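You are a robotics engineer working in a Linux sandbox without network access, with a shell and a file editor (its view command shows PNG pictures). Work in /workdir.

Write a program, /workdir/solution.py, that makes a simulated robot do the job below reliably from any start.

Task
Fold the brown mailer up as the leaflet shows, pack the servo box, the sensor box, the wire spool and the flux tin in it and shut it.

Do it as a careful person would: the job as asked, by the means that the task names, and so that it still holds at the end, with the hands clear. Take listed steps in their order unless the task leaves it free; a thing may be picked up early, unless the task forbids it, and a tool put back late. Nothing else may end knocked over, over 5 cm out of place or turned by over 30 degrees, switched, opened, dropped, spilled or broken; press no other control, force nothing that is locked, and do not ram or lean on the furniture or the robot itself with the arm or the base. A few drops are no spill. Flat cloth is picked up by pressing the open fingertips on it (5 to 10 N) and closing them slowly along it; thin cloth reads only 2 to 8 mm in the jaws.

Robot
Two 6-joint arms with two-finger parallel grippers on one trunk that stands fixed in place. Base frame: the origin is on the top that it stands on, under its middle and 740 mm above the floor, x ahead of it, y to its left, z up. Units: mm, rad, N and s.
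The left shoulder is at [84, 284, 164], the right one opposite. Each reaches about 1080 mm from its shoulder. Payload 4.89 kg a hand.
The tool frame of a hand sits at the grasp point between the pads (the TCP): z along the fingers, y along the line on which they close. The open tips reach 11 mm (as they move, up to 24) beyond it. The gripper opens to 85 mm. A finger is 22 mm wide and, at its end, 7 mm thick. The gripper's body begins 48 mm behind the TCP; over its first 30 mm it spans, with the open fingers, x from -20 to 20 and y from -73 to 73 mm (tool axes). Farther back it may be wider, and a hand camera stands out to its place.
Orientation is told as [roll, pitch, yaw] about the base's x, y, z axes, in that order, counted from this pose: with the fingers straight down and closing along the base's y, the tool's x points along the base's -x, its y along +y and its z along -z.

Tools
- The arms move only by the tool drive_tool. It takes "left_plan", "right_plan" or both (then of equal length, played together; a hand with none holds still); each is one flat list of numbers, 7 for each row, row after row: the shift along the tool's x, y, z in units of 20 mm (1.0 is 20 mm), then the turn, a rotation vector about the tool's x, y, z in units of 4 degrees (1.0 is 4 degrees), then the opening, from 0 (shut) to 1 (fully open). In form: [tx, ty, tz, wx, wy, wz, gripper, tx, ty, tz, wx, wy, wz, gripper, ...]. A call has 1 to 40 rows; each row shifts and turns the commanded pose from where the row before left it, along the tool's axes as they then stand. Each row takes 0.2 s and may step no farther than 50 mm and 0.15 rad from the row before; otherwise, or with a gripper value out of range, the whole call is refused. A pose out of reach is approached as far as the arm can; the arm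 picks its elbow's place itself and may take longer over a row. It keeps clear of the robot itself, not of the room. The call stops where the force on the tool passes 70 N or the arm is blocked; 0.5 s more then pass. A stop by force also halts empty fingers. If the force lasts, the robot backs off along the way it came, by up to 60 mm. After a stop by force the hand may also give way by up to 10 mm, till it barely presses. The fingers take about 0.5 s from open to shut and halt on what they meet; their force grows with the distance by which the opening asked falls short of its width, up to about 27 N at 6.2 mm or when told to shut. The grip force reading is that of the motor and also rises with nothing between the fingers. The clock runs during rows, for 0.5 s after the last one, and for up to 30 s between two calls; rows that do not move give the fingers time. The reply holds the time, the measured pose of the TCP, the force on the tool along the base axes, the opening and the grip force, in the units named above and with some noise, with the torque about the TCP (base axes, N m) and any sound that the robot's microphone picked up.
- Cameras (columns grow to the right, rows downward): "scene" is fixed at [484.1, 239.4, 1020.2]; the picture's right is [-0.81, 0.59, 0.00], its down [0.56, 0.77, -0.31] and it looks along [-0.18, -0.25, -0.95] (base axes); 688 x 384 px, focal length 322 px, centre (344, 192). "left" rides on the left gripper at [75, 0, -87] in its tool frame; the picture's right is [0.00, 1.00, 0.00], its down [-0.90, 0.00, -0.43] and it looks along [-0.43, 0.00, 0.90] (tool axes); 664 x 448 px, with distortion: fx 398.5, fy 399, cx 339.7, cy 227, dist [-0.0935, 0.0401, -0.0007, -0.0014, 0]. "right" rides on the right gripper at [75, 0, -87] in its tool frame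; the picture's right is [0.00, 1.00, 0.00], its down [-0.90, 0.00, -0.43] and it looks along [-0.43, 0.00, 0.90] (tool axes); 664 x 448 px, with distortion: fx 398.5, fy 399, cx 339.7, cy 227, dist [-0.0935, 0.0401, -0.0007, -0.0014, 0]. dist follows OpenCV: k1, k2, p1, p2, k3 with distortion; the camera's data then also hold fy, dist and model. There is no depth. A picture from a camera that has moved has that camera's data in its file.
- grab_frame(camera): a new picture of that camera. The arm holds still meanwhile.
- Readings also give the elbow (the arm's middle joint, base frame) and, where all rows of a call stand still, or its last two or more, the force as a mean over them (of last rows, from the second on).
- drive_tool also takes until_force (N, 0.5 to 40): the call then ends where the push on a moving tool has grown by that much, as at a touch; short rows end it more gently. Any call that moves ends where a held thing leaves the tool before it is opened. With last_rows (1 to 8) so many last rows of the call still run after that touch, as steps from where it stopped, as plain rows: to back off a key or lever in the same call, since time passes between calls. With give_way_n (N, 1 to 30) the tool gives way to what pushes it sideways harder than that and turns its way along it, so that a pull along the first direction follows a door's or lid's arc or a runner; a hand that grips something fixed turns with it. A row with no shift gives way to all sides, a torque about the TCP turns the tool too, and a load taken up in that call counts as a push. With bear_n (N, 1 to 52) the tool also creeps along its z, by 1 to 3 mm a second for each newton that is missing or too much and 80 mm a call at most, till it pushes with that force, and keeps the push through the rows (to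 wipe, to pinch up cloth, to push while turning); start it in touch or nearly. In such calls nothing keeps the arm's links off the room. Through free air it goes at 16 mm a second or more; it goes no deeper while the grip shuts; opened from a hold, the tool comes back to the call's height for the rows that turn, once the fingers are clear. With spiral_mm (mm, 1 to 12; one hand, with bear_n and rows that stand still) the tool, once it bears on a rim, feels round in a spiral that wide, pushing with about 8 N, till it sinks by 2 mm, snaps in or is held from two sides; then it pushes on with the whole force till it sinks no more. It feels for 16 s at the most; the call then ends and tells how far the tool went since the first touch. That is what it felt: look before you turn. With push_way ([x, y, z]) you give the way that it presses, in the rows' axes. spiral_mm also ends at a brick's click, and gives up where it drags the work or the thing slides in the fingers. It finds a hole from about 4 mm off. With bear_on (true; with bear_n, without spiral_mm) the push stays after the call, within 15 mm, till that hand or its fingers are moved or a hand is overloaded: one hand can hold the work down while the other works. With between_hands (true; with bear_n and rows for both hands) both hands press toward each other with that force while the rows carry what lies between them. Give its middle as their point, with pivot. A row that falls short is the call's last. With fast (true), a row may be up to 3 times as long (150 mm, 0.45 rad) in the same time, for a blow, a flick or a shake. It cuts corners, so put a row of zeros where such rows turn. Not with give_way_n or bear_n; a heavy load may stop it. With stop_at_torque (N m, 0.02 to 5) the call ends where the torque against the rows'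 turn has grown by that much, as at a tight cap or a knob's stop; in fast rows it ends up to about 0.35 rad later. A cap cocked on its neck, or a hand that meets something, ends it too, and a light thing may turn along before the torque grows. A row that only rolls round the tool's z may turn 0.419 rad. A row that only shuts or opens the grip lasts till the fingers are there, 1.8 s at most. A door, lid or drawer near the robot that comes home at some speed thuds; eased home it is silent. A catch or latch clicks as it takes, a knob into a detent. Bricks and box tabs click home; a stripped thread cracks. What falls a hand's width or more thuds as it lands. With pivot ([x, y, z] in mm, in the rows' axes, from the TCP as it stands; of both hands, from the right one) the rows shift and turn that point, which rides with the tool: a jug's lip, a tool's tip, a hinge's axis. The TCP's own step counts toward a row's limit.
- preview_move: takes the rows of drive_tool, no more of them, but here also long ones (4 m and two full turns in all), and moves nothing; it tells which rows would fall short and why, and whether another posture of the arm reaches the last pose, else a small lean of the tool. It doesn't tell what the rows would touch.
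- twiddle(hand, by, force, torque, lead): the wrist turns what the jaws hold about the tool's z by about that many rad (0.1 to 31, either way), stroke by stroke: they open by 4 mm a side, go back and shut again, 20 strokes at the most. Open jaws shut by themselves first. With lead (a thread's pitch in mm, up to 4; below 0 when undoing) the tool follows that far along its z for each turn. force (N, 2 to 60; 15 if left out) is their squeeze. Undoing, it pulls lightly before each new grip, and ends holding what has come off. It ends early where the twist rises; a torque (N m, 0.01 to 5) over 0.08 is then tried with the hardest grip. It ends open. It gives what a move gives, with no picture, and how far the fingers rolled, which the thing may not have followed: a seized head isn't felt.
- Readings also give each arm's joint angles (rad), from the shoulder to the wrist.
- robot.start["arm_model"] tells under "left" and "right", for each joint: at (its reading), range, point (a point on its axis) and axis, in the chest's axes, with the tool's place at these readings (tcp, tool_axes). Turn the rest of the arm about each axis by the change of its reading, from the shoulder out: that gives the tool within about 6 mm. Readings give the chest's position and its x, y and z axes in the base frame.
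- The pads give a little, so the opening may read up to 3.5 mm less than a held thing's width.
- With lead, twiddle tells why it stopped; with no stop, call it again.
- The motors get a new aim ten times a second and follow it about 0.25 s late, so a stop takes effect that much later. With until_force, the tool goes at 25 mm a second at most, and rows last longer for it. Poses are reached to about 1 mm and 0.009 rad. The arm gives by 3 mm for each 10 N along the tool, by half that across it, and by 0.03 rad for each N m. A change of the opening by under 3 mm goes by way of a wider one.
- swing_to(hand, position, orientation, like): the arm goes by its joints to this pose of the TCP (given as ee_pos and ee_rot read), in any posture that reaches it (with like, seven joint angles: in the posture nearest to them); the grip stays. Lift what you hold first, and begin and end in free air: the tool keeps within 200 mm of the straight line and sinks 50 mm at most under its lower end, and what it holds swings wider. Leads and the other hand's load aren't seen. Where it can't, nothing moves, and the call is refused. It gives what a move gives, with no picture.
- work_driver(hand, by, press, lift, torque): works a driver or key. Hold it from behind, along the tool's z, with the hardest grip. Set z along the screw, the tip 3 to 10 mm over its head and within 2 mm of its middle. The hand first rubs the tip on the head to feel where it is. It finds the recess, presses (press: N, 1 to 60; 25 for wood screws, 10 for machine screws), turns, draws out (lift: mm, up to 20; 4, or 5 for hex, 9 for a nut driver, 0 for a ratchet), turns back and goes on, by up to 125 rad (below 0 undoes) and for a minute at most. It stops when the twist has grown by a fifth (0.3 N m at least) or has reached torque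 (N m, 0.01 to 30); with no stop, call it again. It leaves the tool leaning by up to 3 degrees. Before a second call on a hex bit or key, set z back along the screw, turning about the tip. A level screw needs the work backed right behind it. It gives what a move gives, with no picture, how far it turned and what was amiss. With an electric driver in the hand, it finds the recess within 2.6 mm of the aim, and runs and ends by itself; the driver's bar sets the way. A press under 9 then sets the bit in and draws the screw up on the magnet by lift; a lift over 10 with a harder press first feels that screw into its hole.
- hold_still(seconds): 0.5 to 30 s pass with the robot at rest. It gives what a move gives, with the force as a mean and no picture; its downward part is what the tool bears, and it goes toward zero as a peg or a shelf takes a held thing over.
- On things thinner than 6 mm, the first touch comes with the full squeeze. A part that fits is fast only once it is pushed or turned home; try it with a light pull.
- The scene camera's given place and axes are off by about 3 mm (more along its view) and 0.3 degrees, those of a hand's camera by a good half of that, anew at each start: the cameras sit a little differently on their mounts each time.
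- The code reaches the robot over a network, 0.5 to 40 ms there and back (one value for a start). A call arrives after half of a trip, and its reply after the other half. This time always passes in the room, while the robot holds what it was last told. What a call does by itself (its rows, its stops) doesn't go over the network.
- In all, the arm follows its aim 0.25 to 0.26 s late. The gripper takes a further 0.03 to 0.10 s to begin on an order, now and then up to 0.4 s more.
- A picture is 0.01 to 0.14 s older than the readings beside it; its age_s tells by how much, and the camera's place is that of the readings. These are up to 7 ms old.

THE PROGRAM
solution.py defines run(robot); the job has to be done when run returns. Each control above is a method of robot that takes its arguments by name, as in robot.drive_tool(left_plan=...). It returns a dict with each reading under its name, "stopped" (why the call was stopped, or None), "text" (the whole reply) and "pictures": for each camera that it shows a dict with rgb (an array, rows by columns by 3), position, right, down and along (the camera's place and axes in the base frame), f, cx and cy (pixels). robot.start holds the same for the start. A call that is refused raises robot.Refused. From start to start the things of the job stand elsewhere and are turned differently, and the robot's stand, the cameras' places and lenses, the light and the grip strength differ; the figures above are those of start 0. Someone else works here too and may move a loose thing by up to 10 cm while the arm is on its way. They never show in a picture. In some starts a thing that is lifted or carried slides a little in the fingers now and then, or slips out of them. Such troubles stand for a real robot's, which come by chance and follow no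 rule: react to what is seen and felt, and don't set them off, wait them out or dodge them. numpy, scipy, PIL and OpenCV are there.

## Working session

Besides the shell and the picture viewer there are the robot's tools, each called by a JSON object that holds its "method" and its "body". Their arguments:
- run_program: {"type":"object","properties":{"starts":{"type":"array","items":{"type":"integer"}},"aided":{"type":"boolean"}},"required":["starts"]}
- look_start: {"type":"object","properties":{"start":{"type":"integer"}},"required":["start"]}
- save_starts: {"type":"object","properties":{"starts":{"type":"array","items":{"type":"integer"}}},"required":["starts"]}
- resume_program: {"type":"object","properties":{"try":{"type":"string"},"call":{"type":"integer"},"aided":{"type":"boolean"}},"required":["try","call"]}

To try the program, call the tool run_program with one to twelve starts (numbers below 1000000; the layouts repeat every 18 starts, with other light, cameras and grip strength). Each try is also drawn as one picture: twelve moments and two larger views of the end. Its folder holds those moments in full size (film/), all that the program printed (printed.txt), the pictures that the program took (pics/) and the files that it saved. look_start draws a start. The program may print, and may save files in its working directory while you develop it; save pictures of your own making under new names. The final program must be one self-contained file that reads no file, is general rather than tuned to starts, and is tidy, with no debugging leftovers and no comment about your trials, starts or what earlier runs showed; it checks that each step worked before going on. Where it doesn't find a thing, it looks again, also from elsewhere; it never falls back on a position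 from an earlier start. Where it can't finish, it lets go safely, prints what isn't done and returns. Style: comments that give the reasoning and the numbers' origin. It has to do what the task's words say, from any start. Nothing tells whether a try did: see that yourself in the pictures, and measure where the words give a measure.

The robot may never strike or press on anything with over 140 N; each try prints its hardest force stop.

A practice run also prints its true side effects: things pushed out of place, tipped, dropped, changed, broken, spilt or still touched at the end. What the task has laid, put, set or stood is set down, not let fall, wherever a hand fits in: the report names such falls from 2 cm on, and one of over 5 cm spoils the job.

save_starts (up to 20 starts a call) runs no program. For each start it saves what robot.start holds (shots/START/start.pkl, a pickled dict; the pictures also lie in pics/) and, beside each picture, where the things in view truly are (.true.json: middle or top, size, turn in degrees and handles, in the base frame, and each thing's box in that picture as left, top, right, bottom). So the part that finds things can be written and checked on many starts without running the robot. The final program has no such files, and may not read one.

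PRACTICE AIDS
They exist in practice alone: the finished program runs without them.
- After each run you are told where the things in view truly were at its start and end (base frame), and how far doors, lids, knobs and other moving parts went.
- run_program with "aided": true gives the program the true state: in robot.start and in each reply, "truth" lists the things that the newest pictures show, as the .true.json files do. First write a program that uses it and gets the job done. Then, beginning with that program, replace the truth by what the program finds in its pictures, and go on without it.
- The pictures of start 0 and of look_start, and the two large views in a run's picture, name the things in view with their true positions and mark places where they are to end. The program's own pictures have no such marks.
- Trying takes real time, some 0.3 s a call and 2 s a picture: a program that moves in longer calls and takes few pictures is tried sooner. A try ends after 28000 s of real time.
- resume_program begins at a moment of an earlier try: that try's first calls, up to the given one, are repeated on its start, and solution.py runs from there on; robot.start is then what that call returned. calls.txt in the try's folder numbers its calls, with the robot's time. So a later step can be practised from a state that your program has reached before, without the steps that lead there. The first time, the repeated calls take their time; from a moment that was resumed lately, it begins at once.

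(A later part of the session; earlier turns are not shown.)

```bash
cd /workdir && sed -n 301,581p src/60_moves.py; cat src/65_places.py src/70_bench.py
```

```text
        moves.append(_with_pinch(keys, [ROLL_OPENING] * len(keys), s, move.cost, move.peak))
    return moves


def _astride(s, y, R, height, opening, wall=SIDE_X):
    """The TCP position at which the outer finger lies on the outer wall, its tip at that height."""
    tips = np.array([s * (wall + CARD / 2 + 1 - opening / 2), y, height + TIP[0] * abs(R[2, 0])])
    return tips - tip_reach(opening) * R[:, 2]


def _with_pinch(keys, openings, s, cost, peak):
    """A roll's last keys: astride the double wall, shut on it, rubbed down it, and pressing on its top."""
    p, R, folds = keys[-1]
    y, home = p[1] + TIP[2] * R[1, 2], {**folds, ("top", s): 90, ("inner", s): 90}
    pinch = _astride(s, y, R, 12, 11), R, home
    top = np.array([s * (DOUBLE_WALL_X - 3), y, BOX_HEIGHT + 3 + TIP[0] * abs(R[2, 0])]) - TIP[2] * R[:, 2], R, home
    tail = [(_astride(s, y, R, 12, ASTRIDE), R, folds), pinch, backed_off(pinch, -7.5 * EZ), backed_off(top, 10), top, backed_off(top, 30)]
    return Move(keys + tail, openings + [ASTRIDE, 11, ASTRIDE, ASTRIDE, 0, 0], double_wall(s), cost, peak=peak)


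def side_rerolls(folds, s):
    """A side flap that has sprung out again lies over the ears like a hook. The outer finger stands the wall
    up, and the inner one takes the flap down with it."""
    outer, wide, moves = ("outer", s), 80.0, []
    stages = [folds] + between(folds, {outer: 90}, 4)
    tops = [fold_up(f)[outer].at(s * TOP_X, 0) for f in stages]
    for y, sideways, camera in itertools.product((0, -10), (0, 10, 20, -10), (90, -90)):
        R = turn(EX, sideways) @ tool_axes(camera)
        keys = [(_astride(s, y, R, top[2] - 8, wide, abs(top[0])), R, f) for top, f in zip(tops, stages)]
        near = backed_off(keys[0], 10 * s * EX)
        keys = [backed_off(near, 70), near] + keys + [(_astride(s, y, R, tops[-1][2] - 6, ASTRIDE), R, stages[-1])]
        moves.append(_with_pinch(keys, [wide] * (len(keys) - 1) + [ASTRIDE], s, abs(sideways) / 12 + abs(y) / 12, len(keys) - 2))
    return moves


def double_wall(s):
    return [(name, s) for name in ("outer", "top", "inner", "front ear", "back ear")]


def wall_top_holds(s):
    """Ways to hold the box beside the lid's way: both fingertips press on the outer edge of a double wall."""
    holds = []
    for y, lean, camera in itertools.product((-15, 0, 15), (22, 30), (0, 180)):
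        R, out = tool_axes(camera, lean, 90 - 90 * s), turn(s * EY, lean) @ (s * EX)
        holds.append(pressing(np.array([s * (SIDE_X + 0.8), y, BOX_HEIGHT - 0.7]) + 4.5 * out, R, 64.0, (lean - 22) / 10))
    return holds


def tuck_grip(folds, x, sideways, spin):
    """The key at which the fingers, coming over its rim, lie flat on the tuck flap."""
    tuck = fold_up(folds)["tuck"]
    R = tuck.axes @ turn(EZ, sideways) @ np.column_stack([EX, EZ, -EY]) @ turn(EZ, spin)
    return tuck.at(x, TUCK_Y + 12 + TIP[0] * abs(np.sin(np.radians(sideways)))) - TIP[2] * R[:, 2], R, folds


def tuck_clamps(folds):
    """Ways to keep the lid from swinging, by gripping its tuck flap."""
    keys = [(tuck_grip(folds, x, sideways, spin), abs(sideways) / 25)
            for x, sideways, spin in itertools.product((0, -40, 40), (0, 15, -15, 30, -30), (0, 180))]
    return [Move([backed_off(key, 105), backed_off(key, 60), backed_off(key, 15), key], 48.0, cost=cost, clamps=True)
            for key, cost in keys]


WING_OVERBEND, TUCK_BEND = 158.0, 102.0


def wing_pushes(folds, s):
    """A wing slips past the double wall only if it springs back to no less than a right angle."""
    name = "wing", s
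    peak = {**folds, name: WING_OVERBEND}
    stages = [(folds, name, 13)] + stages_of(name, 13, folds, peak, 10) + stages_of(name, 13, peak, sprung_back(peak, folds), 3)
    out, reclined = 90 - 90 * s, turn(EX, (folds["back"] + folds["lid"] - 90) / 2)
    ways = [((s * 132, 180), reclined @ tool_axes(side, lean, out), tool_axes(side, last_lean, out - s * aside), (lean + last_lean - 60) / 40)
            for lean, last_lean, aside, side in itertools.product((25, 45), (35, 50), (20, 50, 80), range(0, 360, 30))]
    return sweeps(stages, 10, ways, [name], leave=22)


def tuck_bends(folds):
    """The gripped tuck flap is turned about its crease. It is not overbent: its spring is what keeps the lid shut."""
    peak = {**folds, "tuck": TUCK_BEND}
    stages = [folds] + between(folds, peak, 7) + between(peak, sprung_back(peak, folds), 3)
    moves = []
    for x, sideways, spin in itertools.product((0, -30, 30), (0, 20, -20), (0, 180)):
        keys = [tuck_grip(f, x, sideways, spin) for f in stages]
        keys = [backed_off(keys[0], 105), backed_off(keys[0], 60)] + keys + [backed_off(keys[-1], 60), backed_off(keys[-1], 90)]
        moves.append(Move(keys, [48.0] * 3 + [24.0] * (len(keys) - 3), ["tuck"], abs(sideways) / 20 + abs(x) / 40, peak=9))
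    return moves


SHUT_OPENING, TUCK_ENTRY = 46.0, 119.0


def lid_sweeps(folds):
    """The front fingertip draws the lid along by its tuck flap, till the rear one bears on the lid. From there
    on the two hold the corner between them at a fixed angle and turn with it: the flap's rim clears the front
    wall only if it is bent by 104 degrees or more. Once it is in, the rear finger presses the lid down alone."""
    start, stages, moves = folds["lid"], [], []
    corners = [(start, folds["tuck"], 12), (start + 14, folds["tuck"] + 10, 12), (max(start + 16, 25), 82, 15),
               (max(start + 18, 36), 100, 17)] + [(lid, TUCK_ENTRY, 17) for lid in (45, 54, 62, 70)]
    for first, second in zip(corners, corners[1:]):
        for lid, tuck, overlap in np.linspace(first, second, int(np.ceil(max(second[0] - first[0], 1) / 12)) + 1)[bool(stages):]:
            stages.append(({**folds, "lid": lid, "tuck": tuck}, overlap))
    closing = [({**folds, "lid": lid, "tuck": tuck}, lean) for lid, tuck, lean in ((70, 103, 25), (80, 97, 22), (90, 90, 20))]
    tucks, lids = [fold_up(f)["tuck"] for f, _ in stages], [fold_up(f)["lid"] for f, _ in closing]
    for x, sideways, camera in itertools.product((0, -25, 25), (0, 12, -12), (0, 180)):
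        def tool(lean):
            return turn(EY, sideways) @ tool_axes(camera, lean, -90)
        front = -np.sign(tool(0)[1, 1])
        keys = [pushing(f, tuck, (0, 1), (x, TUCK_END), tool(max(f["lid"] - 45, 0)), overlap, False, SHUT_OPENING, front)
                for (f, overlap), tuck in zip(stages, tucks)]
        keys += [(tip_against(tool(lean), lid.at(x, TUCK_Y - 22, -CARD / 2), lid.axes[:, 2], SHUT_OPENING, -front), tool(lean), f)
                 for (f, lean), lid in zip(closing, lids)]
        near = backed_off(keys[0], 16 * unit(tucks[0].axes[:, 2] * [0, -1, -1]))
        moves.append(Move([backed_off(near, 60), near] + keys + [backed_off(keys[-1], 60 * EZ)], SHUT_OPENING,
                          ["tuck", "lid", "front"], abs(sideways) / 12 + abs(x) / 30))
    return moves


def lid_presses(folds):
    """The shut fingertips follow the lid down, a little behind the tuck flap's crease."""
    stages = [{**folds, "lid": lid, "tuck": 90 + (90 - lid) / 2} for lid in np.linspace(min(folds["lid"], 80) - 6, 90, 5)]
    moves = []
    for camera, lean in itertools.product(range(0, 360, 45), (0, 15, -15)):
        R = tool_axes(camera, lean, camera)
        lids = [fold_up(f)["lid"] for f in stages]
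        keys = [(tip_against(R, lid.at(0, TUCK_Y - 20, -CARD / 2), lid.axes[:, 2]), R, f) for lid, f in zip(lids, stages)]
        moves.append(Move([backed_off(keys[0], 50)] + keys, 0.0, ["lid", "tuck"], abs(lean) / 15))
    return moves


def stowings(folds, spot, across, width):
    """Ways to lower a thing, held GRIP_HEIGHT above its foot, to a spot of the floor, with the fingers closing along a heading."""
    moves = []
    for camera in (across + 90, across - 90):
        key = np.array([*spot, CARD + GRIP_HEIGHT + tip_reach(width)]), tool_axes(camera), folds
        moves.append(Move([backed_off(key, 110), backed_off(key, 70), backed_off(key, 8), key], width + 7, snug=9.0))
    return moves


def tilted(p, R, s):
    """A pose that rides along as the mailer is tipped by 8 degrees to lift one side flap off the table."""
    edge, tip = np.array([-s * SIDE_X, 0, 0]), turn(-s * EY, 8)
    return edge + (p - edge) @ tip.T, tip @ R


def usable(holds, stages, leaning=()):
    """The card slack of holds that come in before some stages, stay through them and leave after them."""
    p, R = np.array([h.p for h in holds]), np.array([h.R for h in holds])
    openings, slack = np.array([h.opening for h in holds]), np.full(len(holds), 1e3)
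    for folds, key in [(f, 3) for f in stages[::2]] + [(f, k) for f in (stages[-1], stages[0]) for k in (2, 1, 0)]:
        slabs = {name: slab for name, slab in fold_up(folds).items() if key < 3 or name not in leaning}
        for width in np.unique(openings):
            alive = (slack > 0) & (openings == width)
            slack[alive] = np.minimum(slack[alive], card_slack(slabs, p[alive, key], R[alive, key], width))
    return slack


class Choice:
    """Moves of one kind, with their costs and a few of their keys for a first sifting."""

    def __init__(self, moves, costs, keys):
        self.moves, self.costs, self.opening = moves, costs, max(m.opening for m in moves)
        self.p, self.R = np.array([m.p[keys] for m in moves]), np.array([m.R[keys] for m in moves])

    def sift(self, room, mailer, hand, among):
        """Rough merits (minus infinity where a move is ruled out) and the arm's balls."""
        merit, among = np.full(len(self.moves), -np.inf), np.flatnonzero(among)
        q, reach = inverse_kinematics(hand, *mailer.to_base(self.p[among], self.R[among]))
        among, q = among[reach.min(1) > 0], q[reach.min(1) > 0]
        slack, balls, radii = room.arm_slack(hand, q, self.opening, rough=True)
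        merit[among] = comfort(slack.min(1) + 3) - self.costs[among]
        return merit, dict(zip(among, balls)), radii


class Task:
    """The moves of a working hand and, if it needs one, the holds that go with them. Whatever
    does not depend on where the mailer stands is worked out here, once."""

    def __init__(self, moves, holds=(), leaning=(), tilt=0):
        self.held, self.tilt, self.work, self.holds = bool(holds), tilt, None, None
        self.stages, openings, touches = moves[0].folds, moves[0].openings, moves[0].touches
        p, R = np.array([m.p for m in moves]), np.array([m.R for m in moves])
        slack = np.full(len(moves), 1e3)
        for k, folds in enumerate(self.stages):
            alive = slack > 0
            slack[alive] = np.minimum(slack[alive], 
                                      card_slack(fold_up(folds), p[alive, k], R[alive, k], openings[k], touches) + moves[0].snug)
        keys = np.unique(np.linspace(0, len(self.stages) - 1, 5).astype(int))
        self.work = self._choice(moves, slack, keys)
        self.rims = np.array([rim_points(folds) for folds in self.stages])
        self.swept = np.vstack(self.rims[keys])
        self.ideal = -self.work.costs.min() if self.work else -np.inf
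        if holds and self.work:
            self._match_holds(holds, leaning)

    @staticmethod
    def _choice(moves, slack, keys):
        costs = np.array([m.cost for m in moves]) + np.maximum(5 - slack, 0)
        return Choice([m for m, s in zip(moves, slack) if s > 0], costs[slack > 0], keys) if slack.max() > 0 else None

    def shake(self, rng, by):
        """Blur the costs, so that a way that has failed is not chosen over and over."""
        for choice in filter(None, (self.work, self.holds)):
            choice.costs = choice.costs + rng.uniform(-by, by, len(choice.costs))

    def _match_holds(self, holds, leaning):
        self.holds = self._choice(holds, usable(holds, self.stages, leaning), [3])
        if self.holds:
            holder, radii = place_gripper(self.holds.p[:, 0], self.holds.R[:, 0], self.holds.opening, rough=True)
            worker, own = place_gripper(np.array([m.p[::2] for m in self.work.moves]),
                                        np.array([m.R[::2] for m in self.work.moves]), self.work.opening, rough=True)
            self.pair_slack = np.array([ball_gap(w.reshape(-1, 3), np.tile(own, len(w)), holder, radii)
                                        for w in worker]) - HANDS_GAP + 3
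            self.ideal = (comfort(self.pair_slack) - self.work.costs[:, None] - self.holds.costs).max()

    def staff(self, room, mailer, holding=None, hands=HANDS):
        """The best (merit, hand, move, hold) with the mailer standing so, or None. A hand that
        is already holding the mailer is gladly left where it is."""
        if not self.work or (self.held and not self.holds):
            return None
        if room.card_slack(mailer.origin + self.swept @ mailer.axes.T) < -8:
            return None
        options = [option for hand in hands for option in self._options(room, mailer, hand, holding)]
        options.sort(key=lambda option: -option[0])
        best, checked = None, {}

        def check(hand, move, rims):
            if (hand, move) not in checked:
                p, R = move.entry
                if move.clamps:
                    last = move.p[-1:], move.R[-1:]
                    p, R = (np.concatenate(a) for a in zip((p, R), tilted(*last, self.tilt), last))
                slack, q, balls, radii = room.pose_slack(hand, *mailer.to_base(p, R), move.opening)
                links = mailer.from_base(balls[:, -len(LINK_RADII):])
                slack = np.minimum(slack, ball_gap(links, LINK_RADII, rims, np.zeros(rims.shape[-2])))
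                unbroken = np.abs(np.diff(q, axis=0)).max() < 2  # no joint may wrap round its stop
                checked[hand, move] = (slack.min() if unbroken else -1), balls, radii
            return checked[hand, move]

        for rough, cost, hand, move, hold in options[:30]:
            if best and rough <= best[0] + 1:
                break
            slack, balls, radii = check(hand, move, self.rims)
            merit = comfort(slack) - cost
            if hold and slack > 0:
                hold_slack, hold_balls, hold_radii = check(OTHER[hand], hold, self.swept)
                gaps = np.r_[ball_gap(balls, radii, hold_balls[-1], hold_radii), ball_gap(balls[-1], radii, hold_balls, hold_radii)]
                merit += comfort(hold_slack) + comfort(gaps.min() - HANDS_GAP)
            if np.isfinite(merit) and (best is None or merit > best[0]):
                best = float(merit), hand, move, hold
        return best

    def _options(self, room, mailer, hand, holding):
        """The most promising (rough merit, cost, hand, move, hold) for one working hand."""
        work, holds = self.work, self.holds
        merit, work_balls, radii = work.sift(room, mailer, hand, np.ones(len(work.moves), bool))
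        if not self.held:
            return [(m, work.costs[i], hand, work.moves[i], None) for i, m in enumerate(merit) if np.isfinite(m)]
        fitting = (self.pair_slack[np.isfinite(merit)] > 0).any(0)
        if not fitting.any():
            return []
        tips = mailer.origin + (holds.p[:, 0] + 20 * holds.R[:, 0, :, 2]) @ mailer.axes.T
        hold_merit, hold_balls, _ = holds.sift(room, mailer, OTHER[hand], fitting & (room.on_table(tips) > 35))
        kept = 2.5 * np.array([holding == (OTHER[hand], h) for h in holds.moves])
        pairs = merit[:, None] + hold_merit + kept + comfort(self.pair_slack)
        best = np.argsort(-pairs, axis=None)[:200]
        rows, columns = np.unravel_index(best[np.isfinite(pairs.flat[best])], pairs.shape)
        if not len(rows):
            return []
        gaps = ball_gap(np.array([work_balls[i] for i in rows]), radii, np.array([hold_balls[j] for j in columns]), radii).min(1)
        totals = pairs[rows, columns] - comfort(self.pair_slack[rows, columns]) + comfort(gaps - HANDS_GAP + 3)
        return [(total, work.costs[i] + holds.costs[j] - kept[j], hand, work.moves[i], holds.moves[j])
                for total, i, j in zip(totals, rows, columns) if np.isfinite(total)]


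def comfort(slack):
    """A merit for slack: none of it rules a way out, more than 15 mm brings nothing more."""
    return np.where(slack > 0, np.minimum(slack - 15, 0) / 3, -np.inf)



# ---------------------------------------------------------------------------- choosing a place
GRID = np.array([28.0, 28.0, 15.0])  # steps in x, y and yaw
SWEEP = np.array([1.0, 1.0, 2.0])  # mm that count for one of each


class Places:
    """The places on a grid round the present one to which the mailer can be slid over the table."""

    def __init__(self, room, mailer, grips, holding=None):
        # Fingertips that only press on the card can shift it a little way, and cannot turn it.
        turns, grid = (range(24), GRID) if grips[0].clamps else ([0], GRID / 2)
        cells = np.array(list(itertools.product(range(-19, 20), range(-19, 20), turns)))
        places = mailer.place + cells * grid
        rims = rim_points(mailer.folds)
        # From a tight spot the mailer may be taken anywhere that is no tighter.
        least = min(0, room.card_slack(mailer.origin + rims @ mailer.axes.T))
        free = room.on_table(places * [1, 1, 0]) >= min(75, room.on_table(mailer.origin))
        for some in (rims[::12], rims):
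            chunks = np.array_split(places[free], free.sum() * len(some) // 20000 + 1)
            free[free] = np.concatenate([room.card_slack(placed(chunk, some)[0]) for chunk in chunks]) >= least - 0.01
        cells, self.places = cells[free], places[free]
        index = np.full((41, 41, 24), -1)
        index[tuple(cells.T)] = np.arange(len(cells))
        self.start = index[0, 0, 0]
        steps = np.array([step for step in itertools.product((-1, 0, 1), repeat=3) if step > (0, 0, 0)])
        neighbours = index[tuple(((cells[:, None] + steps) % index.shape).T)].T
        first, step = np.nonzero(neighbours >= 0)
        second, legs = neighbours[first, step], length(steps * grid * SWEEP)[step]
        self.costs, self.ways = np.full(len(cells), np.inf), {}
        for hand, grip in itertools.product(HANDS, grips):
            if self._slack(room, hand, grip, mailer.place[None], slice(None), False)[0].min() < 0:
                continue
            slack, q = self._slack(room, hand, grip, self.places, [1], True)
            slack = slack.min(1)
            slack[self.start] = max(slack[self.start], 1)
            good = (np.minimum(slack[first], slack[second]) > 0) & (np.abs(q[first, 0] - q[second, 0]).max(1) < 1)
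            weights = legs * (1 - comfort(np.maximum(slack[second], 1)))
            graph = csr_matrix((weights[good], (first[good], second[good])), (len(cells),) * 2)
            costs, before = dijkstra(graph, False, self.start, return_predecessors=True)
            costs += 100 * grip.cost + (0 if holding == (hand, grip) else 250)
            self.ways.update({i: (hand, grip, before) for i in np.flatnonzero(costs < self.costs)})
            self.costs = np.minimum(self.costs, costs)

    @staticmethod
    def _slack(room, hand, grip, places, keys, rough):
        p, axes = placed(places, grip.p[keys])
        return room.pose_slack(hand, p, axes[:, None] @ grip.R[keys], grip.opening, rough)[:2]

    def best(self, merit_at, good_enough, tries=150):
        """The (merit, hand, grip, chain of places) that leads to a place of high merit, or None.
        Places are sampled, near ones first, and later more and more around the best so far."""
        rng, best, untried = np.random.default_rng(0), None, np.isfinite(self.costs)
        for attempt in range(4 * tries):
            if not untried.any() or (best and (best[0] > good_enough or attempt > tries)):
                break
            weights = untried / (self.costs + 100) ** 2
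            if best and attempt % 2:
                offsets = self.places - self.places[best[1]]
                offsets[:, 2] = wrap(offsets[:, 2])
                weights = untried / (length(offsets * SWEEP) + 20) ** 6
            i = rng.choice(len(weights), p=weights / weights.sum())
            untried[i] = False
            merit = merit_at(self.places[i]) - self.costs[i] / 500
            if np.isfinite(merit) and (best is None or merit > best[0]):
                best = merit, i
        if best is None:
            return None
        hand, grip, before = self.ways[best[1]]
        chain = [best[1]]
        while chain[-1] != self.start:
            chain.append(before[chain[-1]])
        return best[0], hand, grip, self.places[chain[::-1]]



# ---------------------------------------------------------------------------- getting about
LOAD_RADIUS = np.array([42.0])  # round the middle of the pads, enough for any of the things to pack


class Bench:
    """The robot at its table: gets the hands about."""

    def __init__(self, robot):
        self.arms = Arms(robot)
        self.room = self.mailer = self.holding = None

    def slack_function(self, hand, opening, alone=False):
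        other = self.arms.balls(OTHER[hand])
        other = [part[-len(LINK_RADII):][FIXED_LINKS] for part in other] if alone else other
        card = list(self.mailer.slabs().values()) if self.mailer else []

        def slack_of(q):
            slack, balls, radii = self.room.arm_slack(hand, q, opening)
            near = np.r_[np.ones(len(radii) - len(LINK_RADII), bool), WRIST_LINKS]
            if self.arms.carrying and not self.arms.opening[hand]:
                load = balls[..., :PAD_BALLS, :].mean(-2, keepdims=True)
                slack = np.minimum(slack, slab_gap(card + self.room.things, load, LOAD_RADIUS))
            return np.minimum.reduce([slack, ball_gap(balls, radii, *other) - HANDS_GAP - 6,
                                      slab_gap(card, balls[..., near, :], radii[near]) - 12])
        return slack_of

    def path_to(self, hand, p, R, opening, alone=False):
        goal, reach = inverse_kinematics(hand, p, R)
        slack_of = self.slack_function(hand, max(opening, self.arms.opening[hand]), alone)
        if reach < 0 or slack_of(goal) < -12:
            return None
        return find_path(hand, self.arms.joints(hand), goal, slack_of)

    def travel(self, hand, p, R, opening):
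        """Take a hand through free air to a pose; the other arm makes way if need be."""
        path = self.path_to(hand, p, R, opening)
        if path is None and not self.holding:
            wanted = self.path_to(hand, p, R, opening, alone=True)
            if wanted:
                line = np.vstack([joint_line(a, b, 90) for a, b in zip(wanted, wanted[1:])])
                self.park(OTHER[hand], self.room.arm_slack(hand, line, opening, rough=True)[1:])
                path = self.path_to(hand, p, R, opening)
        if path is None:
            raise Trouble(f"the {hand} arm has no free way")
        self.arms.follow(hand, path, opening, rest=2)

    def park(self, hand, *keep_off):
        """Take an arm to the nearest posture that is well clear of some sets of balls."""
        arms = self.arms
        now, opening = arms.joints(hand), arms.opening[hand]
        balls = np.vstack([np.column_stack([b.reshape(-1, 3), np.resize(r, b.size // 3)]) for b, r in keep_off])
        balls = np.vstack([balls, balls + [0, 0, 70, 0]])  # an arm that hangs just over the other one boxes it in
        balls = balls[np.unique(np.round(balls / 25), axis=0, return_index=True)[1]]

        def gap_at(q):
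            own, radii = self.room.arm_slack(hand, q, opening, rough=True)[1:]
            moving = length(own - ARM_BASE * MIRROR[hand] * [1, 1, 0.5]) > 125
            return ball_gap(own[moving], radii[moving], balls[:, :3], balls[:, 3])

        if gap_at(now) > 45:
            return
        p, R = arms.aim[hand]
        rng = np.random.default_rng(1)
        upright = tool_axes(np.degrees(np.arctan2(R[1, 0], R[0, 0])))
        p = p + rng.normal(size=(300, 3)) * [200, 200, 0] + EZ * rng.uniform(0, 350, (300, 1))
        q, reach = inverse_kinematics(hand, p, np.array([R, upright] * 150))
        slack_of = self.slack_function(hand, opening)
        q = q[(reach > 0.05) & (slack_of(q) > 3)]
        gap = np.array([gap_at(posture) for posture in q])
        cost = length((q - now) * JOINT_SWEEP) + 8 * np.maximum(80 - gap, 0) + 15 * np.maximum(20 - slack_of(q), 0)
        for i in [i for i in np.argsort(cost) if gap[i] > HANDS_GAP + 15][:6]:
            path = find_path(hand, now, q[i], slack_of)
            if path:
                return arms.follow(hand, path)
        raise Trouble(f"the {hand} arm cannot make way")

    def clear_away(self, hand, *keep_off):
        """Park an arm; if the other one has it boxed in, that one draws back first."""
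        try:
            self.park(hand, *keep_off)
        except Trouble:
            balls, radii = self.arms.balls(hand)
            self.park(OTHER[hand], (balls, radii + 90))
            self.park(hand, *keep_off)

    def swept(self, hand, move):
        return self.room.pose_slack(hand, *self.mailer.to_base(move.p, move.R), move.opening)[2:]
```

```bash
cd /workdir && cat src/72_look.py src/74_work.py
```

```text
# ---------------------------------------------------------------------------- looking
CAMERA_PLACE, CAMERA_AXES = np.array([75.0, 0, -87]), unit([[0, 1, 0], [-0.9, 0, -0.43], [-0.43, 0, 0.9]])
CAMERA_FIELD = np.array([0.78, 0.53])  # tangents of half a picture's width and height
GAZE = unit([-0.23, 0, 0.97])  # the middle of what the fingers leave free of the picture, in tool axes
VIEW_TOOLS = np.array([tool_axes(side, lean, side + aside) for side in range(0, 360, 30)
                       for lean, aside in ((0, 0), (18, 0), (35, 0), (-15, 0), (25, 90), (25, -90))])
SEEN, HINTED = 0.42, 0.2  # scores of a thing that is plainly seen, and of a trace that is worth a closer look


def latched(folds, s):
    """A side flap that is rolled in but not caught springs out to about 50 degrees."""
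    return folds["outer", s] > 78 and folds["top", s] > 55


class Lookout(Bench):
    """Keeps track of the room, the mailer and the things to pack."""

    def __init__(self, robot):
        super().__init__(robot)
        self.mounts = {camera: np.zeros(6) for camera in CAMERA_SLOTS}
        self.things, self.leaflet, self.board = things_to_pack(), None, None

    def view(self, camera, picture=None):
        balls, radii = zip(*[self.arms.balls(hand) for hand in HANDS])
        return View(picture or self.arms.picture(camera), np.vstack(balls), np.concatenate(radii), camera).corrected(self.mounts[camera])

    def of_mailer(self, view):
        """The board and the leaflet's drawings are as brown as the mailer."""
        return view.without(self.leaflet.corners()).without(self.board.corners(BOARD_TOP / 2))

    def view_from_best(self, target, distances, doubt, hands=HANDS):
        """Take a free hand to a viewpoint, and a picture from there. doubt(hand, eye, axes, shown) is what
        a viewpoint would leave open, where shown(points) tells which of some points it sees."""
        arms, R = self.arms, np.tile(VIEW_TOOLS, (len(distances), 1, 1))
        eyes = target - np.repeat(distances, len(VIEW_TOOLS))[:, None] * (R @ GAZE)
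        p, options, rated = eyes - R @ CAMERA_PLACE, [], []
        for hand in hands:
            if not self.holding or self.holding[0] != hand:
                q, reach = inverse_kinematics(hand, p, R)
                some = np.flatnonzero(reach > 0)
                costs = (length((q[some] - arms.joints(hand)) * JOINT_SWEEP) / 600
                         - comfort(self.slack_function(hand, arms.opening[hand])(q[some]) - 5))
                options += [(cost, hand, i, q[i]) for cost, i in zip(costs, some) if np.isfinite(cost)]
        for cost, hand, i, q in sorted(options, key=lambda option: option[0])[:90]:
            if len(rated) > 3 and cost > min(rated)[0]:
                break
            own, other = self.room.arm_slack(hand, q, arms.opening[hand])[1:], arms.balls(OTHER[hand])
            balls, radii = np.vstack([own[0], other[0], MAST_BALLS[:, :3]]), np.r_[own[1], other[1], MAST_BALLS[:, 3]]
            axes = CAMERA_AXES @ R[i].T

            def shown(points):
                rays = unit(points - eyes[i])
                framed = (np.abs(rays @ axes[:2].T) < (rays @ axes[2])[:, None] * CAMERA_FIELD).all(1)
                return framed & ~hidden(eyes[i], rays, balls, radii + 5)
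            rated.append((cost + doubt(hand, eyes[i], axes, shown), hand, i))
        for _, hand, i in sorted(rated)[:5]:
            path = self.path_to(hand, p[i], R[i], arms.opening[hand])
            if path:
                arms.follow(hand, path, rest=2)
                return self.view(hand)
        raise Trouble("no hand gets to where it could look")

    def view_points(self, points, distances):
        return self.view_from_best(points.mean(0), distances, lambda hand, eye, axes, shown: 12 * (1 - shown(points).mean())
                                   + 4 * (1 - unit(eye - points.mean(0))[2]))

    def view_mailer(self, state, information, wanted, distances=(300, 380), hands=HANDS):
        """A view from where the standard deviations of a state would come closest to the wanted ones."""
        rims = Rims(state)
        weights = 0.3 + np.minimum(length(rims.motions[3:]).T @ (1 / wanted[3:SHAPE]), 1)

        def doubt(hand, eye, axes, shown):
            visible = shown(rims.points)
            return ((sigmas(information + rims.promise(hand, eye, axes, visible)) / wanted) ** 2).sum() + 3 * (1 - visible.mean())
        return self.of_mailer(self.view_from_best(weights @ rims.points / weights.sum(), distances, doubt, hands))

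    def find_room(self, views, margin):
        """Returns whether all was plainly seen. The leaflet and the board are taken so much bigger than they are."""
        table = find_table(views)
        leaflet, leaflet_score = find_leaflet(views, table)
        self.leaflet = leaflet_slab(leaflet)
        views = [view.without(self.leaflet.corners()) for view in views]
        blank, blank_score = find_blank(views, table)
        self.mailer = Mailer(*blank)
        board, board_score = find_board(views, table, self.mailer)
        self.board = Slab([*board[:2], BOARD_TOP / 2], turn(EZ, board[2]), centred(BOARD), BOARD_TOP / 2)
        loaded_board = Slab([*board[:2], 13], self.board.axes, centred(BOARD), 14)
        self.room = Room(table, walls_by(table, leaflet, board), [self.leaflet.grown(margin), loaded_board.grown(margin / 4)])
        return min(leaflet_score, blank_score, board_score) > 0.25

    def survey(self):
        """A first guess at the room from the start's pictures is enough to go and look at its parts."""
        views = [self.view(camera, picture) for camera, picture in self.arms.robot.start["pictures"].items()]
        self.find_room(views, 40)
        for distances in ((450, 550), (350, 620), (400, 500)):
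            for points in (self.board.corners(), self.leaflet.corners(), self.mailer.origin + rim_points(FLAT) @ self.mailer.axes.T):
                with contextlib.suppress(Trouble):
                    views.append(self.view_points(np.vstack([points, points.mean(0)]), distances))
            views.append(self.view("scene"))
            if self.find_room(views, 0):
                break
            self.find_room(views, 40)
            views = views[-8:]
        else:
            raise Trouble("the blank, the board or the leaflet was not found")
        self.calibrate()
        for view in views:
            self.note_things(view)

    def calibrate(self):
        """The flat blank, seen from several sides, tells how the hands' cameras sit on their mounts."""
        state, views = state_of(self.mailer), []
        spread, wanted = spreads(30, 0.01, 0.65), spreads(1.0, np.inf, 0.16)
        wanted[CAMERA_SLOTS["scene"]] = np.inf
        fit = Fit(state, np.diag(spread ** -2.0), spread, 1.0)
        for hand in HANDS:
            with contextlib.suppress(Trouble):
                self.clear_away(OTHER[hand], (self.mailer.origin + np.outer([100, 250, 400], EZ), np.full(3, 170.0)))
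            for _ in range(3):
                with contextlib.suppress(Trouble):
                    view = self.view_mailer(state, fit.information, wanted, (240, 360), [hand])
                    alone = self.judge([view], [state], {}, spreads(15, 0.01))
                    if alone.match < 0.7:
                        continue
                    # Pictures from before someone moved the blank are of no use any more.
                    views = views * bool(length((alone.state - state)[:3] * [1, 1, 3]) < 14) + [view]
                    state[:3] = alone.state[:3] if len(views) == 1 else state[:3]
                    fit = refined(views, state, state, spread, (8, 6, 4, 2.5, 2, 2))
                    state[:3], self.mailer = fit.state[:3], self.mailer.moved(*fit.state[:3])
        if not views:
            raise Trouble("the blank cannot be made out")
        self.mounts.update({hand: fit.state[CAMERA_SLOTS[hand]] for hand in HANDS})

    def judge(self, views, guesses, limits, spread):
        """The best fit near the guessed states; if that is poor, someone may have moved the mailer."""
        fit = fitted(views, guesses, limits, spread)
        if fit.match < 0.8 or stray_share(views, fit.state) > 0.12:
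            wide, spread = views + [self.of_mailer(self.view("scene"))], np.r_[10, 10, 4, spread[3:]]
            other = fitted(views, [relocated(wide, guess, 120, 24) for guess in guesses[:2]], limits, spread)
            fit = (fit, other)[np.argmax(likeness(wide, np.array([fit.state, other.state]), 6.0) + [3, 0])]
        return fit

    def spread(self, place, creases, limits=()):
        """A prior for the present state. A latched side holds its own creases and its ears fast."""
        fast = {name: 0.05 for s in SIDES if latched(self.mailer.folds, s) for name in double_wall(s)}
        return spreads(place, creases, special={**fast, **{name: 12 for name in limits}})

    def adopt(self, state):
        mailer = mailer_of(state)
        self.mailer = mailer.folded({name: 90.0 for s in SIDES if latched(mailer.folds, s) for name in double_wall(s)})

    def look(self, outcomes=({},), limits=None, place=4.0):
        """See what became of the mailer. Outcomes are likely changes of its folds, the likeliest first;
        limits are the ranges of the creases that may have changed, the one that matters most first."""
        limits, guesses = limits or {}, [state_of(self.mailer.folded(changes)) for changes in outcomes]
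        self.adopt(guesses[0])
        spread, views = self.spread(place, 2.0, limits), []
        wanted = spreads(0.9, np.inf, np.inf, {name: 5 if i else 2 for i, name in enumerate(limits)})
        wanted[CAMERA_SLOTS["scene"]] = np.inf
        fit = Fit(guesses[0], np.diag(spread ** -2.0), spread, 0.0)
        for _ in range(3):
            views.append(self.view_mailer(fit.state, fit.information, wanted))
            fit = self.judge(views, guesses, limits, spread)
            self.adopt(fit.state)
            if fit.match > 0.75 and (fit.sigma < 2.6 * wanted).all():
                return
        if fit.match < 0.55:
            raise Trouble("the mailer cannot be made out")

    def glance(self, hand):
        """Check and sharpen what is known of the mailer, from where a hand is about to go in."""
        view, before = self.view(hand), state_of(self.mailer)
        fit = self.judge([self.of_mailer(view)], [before], {}, self.spread(3.0, 1.5))
        self.adopt(fit.state)
        if length((fit.state - before)[:3] * [1, 1, 2]) > 14 or fit.match < 0.5:
            raise Surprise("the mailer is not as it was")
        return view

    def support(self, point):
        """The height of what a thing at this point would stand on; None off the table."""
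        if (np.abs(self.mailer.from_base(point)[:2]) < [SIDE_X, WALL_Y]).all():
            return CARD
        if self.board.distance(point * [1, 1, 0] + EZ) < 3:
            return BOARD_TOP
        return 0.0 if self.room.on_table(point) > 0 else None

    def note_things(self, view, things=None, enough=SEEN):
        """Take over the places of those things that a view shows, and return them. Off the board they are obstacles of their own."""
        view, found = view.without(self.leaflet.corners()), []
        for thing in things or self.things:
            score, place, foot = thing.sought(view, self.support)
            if score > enough:
                thing.place, thing.foot = place, foot
                found.append(thing)
        self.room.things[2:] = [thing.slab() for thing in self.things if thing.place is not None and not thing.foot]
        return found

    def search(self, thing):
        """Look for a thing: where it was, wherever the scene camera has a trace of it, and then all over the table."""
        def targets():
            if thing.place is not None:
                yield thing.slab().origin, 110
            yield self.board.origin, 150
            yield self.mailer.origin, 120
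            if self.note_things(self.view("scene"), [thing], HINTED):
                yield thing.slab().origin, 60
            spots = [self.room.table.at(x, y) for x in (-280, 0, 280) for y in (-450, -150, 150, 450)]
            yield from [(spot, 170) for spot in sorted(spots, key=lambda spot: length(spot - self.board.origin))]

        for middle, radius in targets():
            with contextlib.suppress(Trouble):
                points = middle + np.vstack([ring(radius, 0, 8), ring(radius / 3, 0, 8)])
                view = self.view_points(points, (330, 420))
                if thing in self.note_things(view, [other for other in self.things if other is thing or not other.packed]):
                    return
        raise Trouble(f"the {thing.name} was not found")


# ---------------------------------------------------------------------------- working
HOLD_FORCE, DRAG_FORCE = 32.0, 7.0
DRAG_SHARE, DRAG_STROKE = 0.75, 100.0  # the card follows the fingertips by only this share of their way
DRAG_GRIPS = [hold for hold in ON_FLOOR + ON_LID if hold.cost < 1.5 and abs(hold.p[3, 0] + 18 * hold.R[3, 0, 2]) < 5]


class Worker(Lookout):
    """Carries moves out."""

    def press(self, hand, way, newtons, farthest):
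        """Go on that way, by so many mm at most, till the hand presses with this force."""
        arms = self.arms
        z = arms.aim[hand][1][:, 2]
        give = 0.15 * (way + z * (z @ way))  # the arm gives 0.3 mm per N along the tool, half that across
        gone = 0.0
        while gone < farthest:
            missing = newtons + arms.force(hand) @ way
            if missing < 0.15 * newtons:
                return
            step = give * missing if missing < newtons - 3 else way * min(2.5, newtons * give @ way)
            arms.shift(hand, step, step=2, rest=2)
            gone += length(step)
        raise Trouble(f"the {hand} hand met nothing to press on")

    def take_hold(self, hand, hold, *keep_off, newtons=HOLD_FORCE):
        """The other arm first gets clear of the hold and of some more sets of balls."""
        if self.holding == (hand, hold):
            try:
                return self.park(OTHER[hand], *keep_off) if keep_off else None
            except Trouble:
                pass
        self.let_go()
        arms = self.arms
        self.clear_away(OTHER[hand], self.swept(hand, hold), *keep_off)
        self.travel(hand, *hold.poses(self.mailer, entering=True)[0], hold.opening)
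        self.glance(hand)
        poses = hold.poses(self.mailer, entering=True)
        arms.drive(hand, poses[1:3], step=25, rest=1)
        arms.drive(hand, poses[3:], step=5, rest=2)
        self.holding = hand, hold
        if not hold.clamps:
            return self.press(hand, -EZ, newtons, 22)
        arms.drive(hand, [], 0, rest=4)
        if not 1.0 < arms.width(hand) < 14:
            raise Trouble("the fingers missed the card")
        if hold.entry[0] is not hold.p:
            arms.drive(hand, hold.poses(self.mailer)[3:], step=2)
            self.press(hand, -EZ, 7, 6)
            self.mailer = self.mailer.folded({"back": 90.0})

    def let_go(self):
        if self.holding:
            (hand, hold), self.holding = self.holding, None
            poses = hold.poses(self.mailer)
            poses = [(p + (self.arms.aim[hand][0] - poses[3][0]) * [1, 1, 0], R) for p, R in poses]
            if hold.clamps:
                self.arms.drive(hand, [], hold.opening, rest=3)
            self.arms.drive(hand, poses[2:3], step=4)
            self.arms.drive(hand, poses[1::-1], step=30)

    def retreat(self):
        """After a step that went wrong, each hand leaves the card along its fingers, the holding one last."""
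        arms, card = self.arms, list(self.mailer.slabs().values())
        for hand in HANDS:
            p, R = arms.aim[hand]
            if not (self.holding and self.holding[0] == hand) and min(slab_gap(card, *arms.balls(hand)), p[2] - 50) < 20:
                with contextlib.suppress(Trouble):
                    if not arms.opening[hand] and arms.width(hand) > 1 and not arms.carrying:
                        arms.drive(hand, [], arms.width(hand) + 14, rest=3)
                    arms.drive(hand, [(p + 3 * EZ - 15 * R[:, 2], R)], step=4)
                    arms.drive(hand, [(p + 10 * EZ - 80 * R[:, 2], R)], step=15)
        with contextlib.suppress(Trouble):
            self.let_go()

    def in_mailer(self, hand):
        """A hand's aim in the mailer's frame."""
        p, R = self.arms.aim[hand]
        return self.mailer.from_base(p), self.mailer.axes.T @ R

    def slide(self, hand, grip, chain):
        """Slide the mailer over the table through a chain of places, or drag it a stroke along that."""
        if not grip.clamps:
            chain = chain[np.r_[0, np.cumsum(length(np.diff(chain[:, :2], axis=0)))] < DRAG_STROKE]
            chain = chain[0] + (chain - chain[0]) / DRAG_SHARE
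            p, axes = placed(chain, grip.p[[1, 3]])
            chain = chain[:max(np.cumprod(self.room.pose_slack(hand, p, axes[:, None] @ grip.R[[1, 3]], grip.opening)[0].min(1) > -4).sum(), 2)]
        p, axes = placed(chain, grip.p)
        R, rims = axes @ grip.R[3], placed(chain, rim_points(self.mailer.folds))[0]
        passed = self.room.pose_slack(hand, np.vstack([p[:, 3], p[-1]]), np.vstack([R, R[[-1] * 4]]), grip.opening)[2:]
        self.take_hold(hand, grip, passed, (rims, np.full(rims.shape[1], 10.0)), newtons=DRAG_FORCE)
        p, R = self.in_mailer(hand)
        p, R = placed(chain, p[None])[0][:, 0], axes @ R
        if grip.clamps:
            self.arms.drive(hand, zip(p + EZ, R), step=18)
            self.arms.drive(hand, [(p[-1], R[-1])], rest=1)
            self.mailer = self.mailer.moved(*chain[-1])
        else:
            self.arms.drive(hand, zip(p, R), step=2.5, rest=2)
            self.mailer = self.mailer.moved(*chain[0] + DRAG_SHARE * (chain[-1] - chain[0]))
            self.let_go()
            self.look(place=12.0)

    def make_room(self, task, hands=HANDS, elsewhere=False):
        """Slide the mailer to where the hands are less cramped at a task. Returns whether there was such a place."""
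        folds = self.mailer.folds
        if folds["front"] > 70:
            walls = [ON_FRONT] + [ON_DOUBLE_WALL[s] for s in SIDES if latched(folds, s)]
            grips = [hold for holds in walls for hold in holds if self.holding and hold is self.holding[1]
                     or hold.cost < 0.7 and (abs(hold.p[3, 0]) < 40 or abs(hold.p[3, 1]) < 10)]
        else:
            grips = [grip for grip in DRAG_GRIPS if grip.p[3, 1] < LID_Y or folds["back"] < 5]
        grips = [grip for grip, slack in zip(grips, usable(grips, [folds])) if slack > 0]

        def merit_at(place):
            if elsewhere and length((place - self.mailer.place) * SWEEP) < 80:
                return -np.inf
            return (task.staff(self.room, self.mailer.moved(*place), None, hands) or [-np.inf])[0]

        found = grips and Places(self.room, self.mailer, grips, self.holding).best(merit_at, task.ideal - 3)
        if not found or found[0] < merit_at(self.mailer.place) + 1:
            return False
        self.slide(*found[1:])
        return True

    def prepare(self, task):
        """Bring the hands into place for a task. Returns the working hand and its move."""
        staffing = task.staff(self.room, self.mailer, self.holding)
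        if staffing is None:
            raise Trouble("the hands cannot get at the mailer")
        _, hand, move, hold = staffing
        if hold:
            self.take_hold(OTHER[hand], hold)
        else:
            self.let_go()
            self.clear_away(OTHER[hand], self.swept(hand, move))
        self.travel(hand, *move.poses(self.mailer)[0], move.openings[0])
        self.glance(hand)
        return hand, move

    def pick(self, hand, move):
        """Start a flat flap by the friction of the fingertips on its rim."""
        arms, mailer = self.arms, self.mailer
        poses = move.poses(mailer)
        (above, R), out = poses[1], mailer.axes @ move.out
        for newtons in move.newtons + np.array([0, 1, 2]):
            arms.drive(hand, poses[1:2], step=25, rest=2)
            # The tips have to bear lightly on the table to meet a rim that is only 3 mm high.
            arms.shift(hand, -EZ * (7.5 + arms.pose(hand)[0][2] - above[2]), step=3, rest=1)
            arms.shift(hand, -6 * out, step=3, rest=2)
            self.press(hand, -out, newtons, 16)
            start = arms.aim[hand][0] * [1, 1, 0] + EZ * (above[2] - 6)
            start, radius = start - out, move.radius - 0.3 * newtons
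            angles = np.radians(np.r_[0:6:1.5, 6:move.angle:3, move.angle])
            arms.drive(hand, [(start + radius * ((np.cos(a) - 1) * out + np.sin(a) * EZ), R) for a in angles], rest=15)
            lifted = arms.force(hand) @ out > 4
            arms.drive(hand, poses[3:], step=12)
            if lifted:
                return
        raise Trouble("the flap keeps slipping off the fingertips")

    def push(self, hand, move, dwell=0.0, tilt=0):
        """Push a flap over, hold it there while the crease takes its set, and ease it back. A side flap
        that lies flat is first laid on the fingertips by tilting the mailer."""
        poses = move.poses(self.mailer)
        self.arms.drive(hand, poses[1:2], step=25)
        if tilt:
            holder = self.holding[0]
            level = self.arms.aim[holder]
            self.arms.drive(holder, [self.mailer.to_base(*tilted(*self.in_mailer(holder), tilt))], step=3)
            self.arms.drive(hand, poses[2:3], step=8)
            self.arms.drive(holder, [level], step=3)
        self.arms.drive(hand, poses[2:move.peak + 1], step=8, rest=1)
        self.arms.wait(dwell)
        self.arms.drive(hand, poses[move.peak + 1:-1], step=12)
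        self.arms.drive(hand, poses[-1:], step=30)

    def roll(self, hand, move):
        """Roll a side flap in, squeeze it against the outer wall till its tabs drop into their slots, and press it home."""
        arms, poses = self.arms, move.poses(self.mailer)
        arms.drive(hand, poses[1:2], step=25)
        arms.drive(hand, poses[2:move.peak + 1], step=7)
        arms.wait(3)
        for pose in poses[move.peak + 1:-5]:
            arms.drive(hand, [pose], ASTRIDE, step=5, rest=2)
        (first, R), (last, _), rubbed, above, top, away = poses[-6:]
        # The hand follows the closing fingers, so that the outer one stays on its wall.
        for asked in (27, 20, 13, 6, 0, 0):
            width = max(asked, arms.width(hand) - 7, 10)
            arms.drive(hand, [(last + (first - last) * (width - 11) / (ASTRIDE - 11), R)], asked, rest=2)
        arms.drive(hand, [rubbed], step=2, rest=2)
        # Easing off slowly gives the tabs time to drop.
        for asked in (7, 10.2, ASTRIDE):
            arms.drive(hand, [], asked, rest=3)
        arms.drive(hand, [above], step=20)
        arms.drive(hand, [top], 0, step=4, rest=2)
        arms.shift(hand, -14 * EZ, step=2, rest=2, until_force=25)
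        arms.wait(2)
        arms.drive(hand, [above], step=5)
        arms.drive(hand, [away], step=25)

    def bend(self, hand, move, dwell):
        """Grip a flap, turn it, and let it go where it comes to rest."""
        arms, poses = self.arms, move.poses(self.mailer)
        arms.drive(hand, poses[1:3], step=20, rest=1)
        arms.drive(hand, [], 0, rest=4)
        arms.drive(hand, poses[3:move.peak + 1], step=6)
        arms.wait(dwell)
        arms.drive(hand, poses[move.peak + 1:-2], step=6)
        arms.drive(hand, [], move.openings[-1], rest=3)
        arms.drive(hand, poses[-2:], step=20)

    def tuck_in(self, hand, move):
        """Swing the lid over, feel the tuck flap in behind the front wall, and press the lid down."""
        arms, poses = self.arms, move.poses(self.mailer)
        arms.drive(hand, poses[1:2], step=25)
        arms.drive(hand, poses[2:-6], step=6, rest=1)
        for deeper in (0, 3, 6):
            entry = [(p + deeper * self.mailer.axes @ [0, 0.85, -0.5], R) for p, R in poses[-7:-4]]
            arms.drive(hand, entry[:1], step=3, rest=1)
            if not arms.drive(hand, entry[1:], step=3, rest=1, until_force=10):
                break
        arms.drive(hand, poses[-4:-3], step=4, rest=1)
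        self._press_lid(hand, poses[-3:-1], poses[-1])

    def press_shut(self, hand, move):
        poses = move.poses(self.mailer)
        self.arms.drive(hand, poses[1:2], step=20, rest=1)
        self._press_lid(hand, poses[2:], poses[0])

    def _press_lid(self, hand, poses, away):
        arms = self.arms
        arms.drive(hand, poses + [(poses[-1][0] - 8 * EZ, poses[-1][1])], step=3, rest=2, until_force=18)
        self.press(hand, -EZ, 12, 12)
        arms.wait(12)
        arms.shift(hand, 8 * EZ, step=1.5)
        arms.drive(hand, [away], step=20)

    def best_grasp(self, thing, hand):
        """The best (merit, position, axes, opening) at which a hand can take a thing from above, or None."""
        cameras = range(0, 360, 20) if thing.round else thing.place[2] + np.array([90, -90])
        R = np.array([[tool_axes(camera)] * 3 for camera in cameras])
        p = np.r_[thing.place[:2], thing.foot + GRIP_HEIGHT + tip_reach(thing.width)]
        near = [other.slab() for other in self.things if other is not thing and other.place is not None]
        near += [slab for slab in self.mailer.slabs().values() if slab.corners()[:, 2].max() > CARD]
        options = []
        for spare in (20, 9):
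            slack, q, balls, radii = Room(self.room.table, self.room.walls, [self.leaflet]).pose_slack(
                hand, p + np.outer([0, 45, 100], EZ) + np.zeros((len(R), 1, 1)), R, thing.width + spare)
            merits = (comfort(slack.min(1) + 4) + comfort(3 * (slab_gap(near, balls, radii).min(1) + 3)) + spare / 10
                      - length((q[:, 2] - self.arms.joints(hand)) * JOINT_SWEEP) / 600)
            options += [(merit, p, axes[0], thing.width + spare) for merit, axes in zip(merits, R) if np.isfinite(merit)]
        return max(options, key=lambda option: option[0], default=None)

    def pick_up(self, hand, thing):
        """The thing is sought once more from just above it."""
        arms = self.arms
        for _ in range(3):
            grasp, was = self.best_grasp(thing, hand), thing.place
            if grasp is None:
                raise Surprise(f"the {thing.name} is out of this hand's reach")
            _, p, R, opening = grasp
            self.clear_away(OTHER[hand], self.room.pose_slack(hand, p + np.outer([0, 100], EZ), np.array([R, R]), opening)[2:])
            self.travel(hand, p + 100 * EZ, R, opening)
            if not self.note_things(self.view(hand), [thing]):
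                raise Surprise(f"the {thing.name} is gone")
            if length((thing.place - was)[:2]) < 8 and abs(wrap(thing.place[2] - was[2], 180)) < 10:
                break
        p, R = np.r_[thing.place[:2], p[2]], turn(EZ, wrap(thing.place[2] - was[2], 180)) @ R
        arms.drive(hand, [(p + 30 * EZ, R)], step=25)
        if arms.drive(hand, [(p, R)], step=5, rest=1, until_force=8):
            raise Surprise(f"a finger came down on the {thing.name}")
        arms.drive(hand, [], 0, rest=4)
        arms.carrying = abs(arms.width(hand) - thing.width) < 4
        if not arms.carrying:
            raise Surprise(f"the fingers missed the {thing.name}")
        arms.drive(hand, [(p + 10 * EZ, R)], step=5)
        arms.drive(hand, [(p + 70 * EZ, R)], step=20)

    def check_load(self, hand, thing):
        if abs(self.arms.width(hand) - thing.width) > 4:
            self.arms.carrying = False
            raise Surprise(f"the {thing.name} slipped out")

    def stow(self, hand, move, thing):
        """Lower a thing till it stands on the floor, and let go of it."""
        arms = self.arms
        self.travel(hand, *move.poses(self.mailer)[0], 0)
        self.check_load(hand, thing)
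        view = self.glance(hand)
        poses = [(p - thing.slide_in(view, *arms.pose(hand)) * R[:, 0], R) for p, R in move.poses(self.mailer)]
        arms.drive(hand, poses[1:2], step=20)
        if not arms.drive(hand, poses[2:3], step=5, until_force=4):
            arms.shift(hand, -12 * EZ, step=2, until_force=3)
        if arms.pose(hand)[0][2] > poses[3][0][2] + 12:
            raise Surprise(f"something is in the way of the {thing.name}")
        arms.carrying = False
        arms.drive(hand, [], move.opening, rest=3)
        thing.place, thing.foot = np.r_[self.mailer.origin[:2] + self.mailer.axes[:2, :2] @ thing.spot, self.mailer.yaw], CARD
        arms.shift(hand, 10 * EZ, step=5)
        arms.drive(hand, poses[:1], step=20, rest=2)
        self.note_things(self.view(hand), [thing])
```

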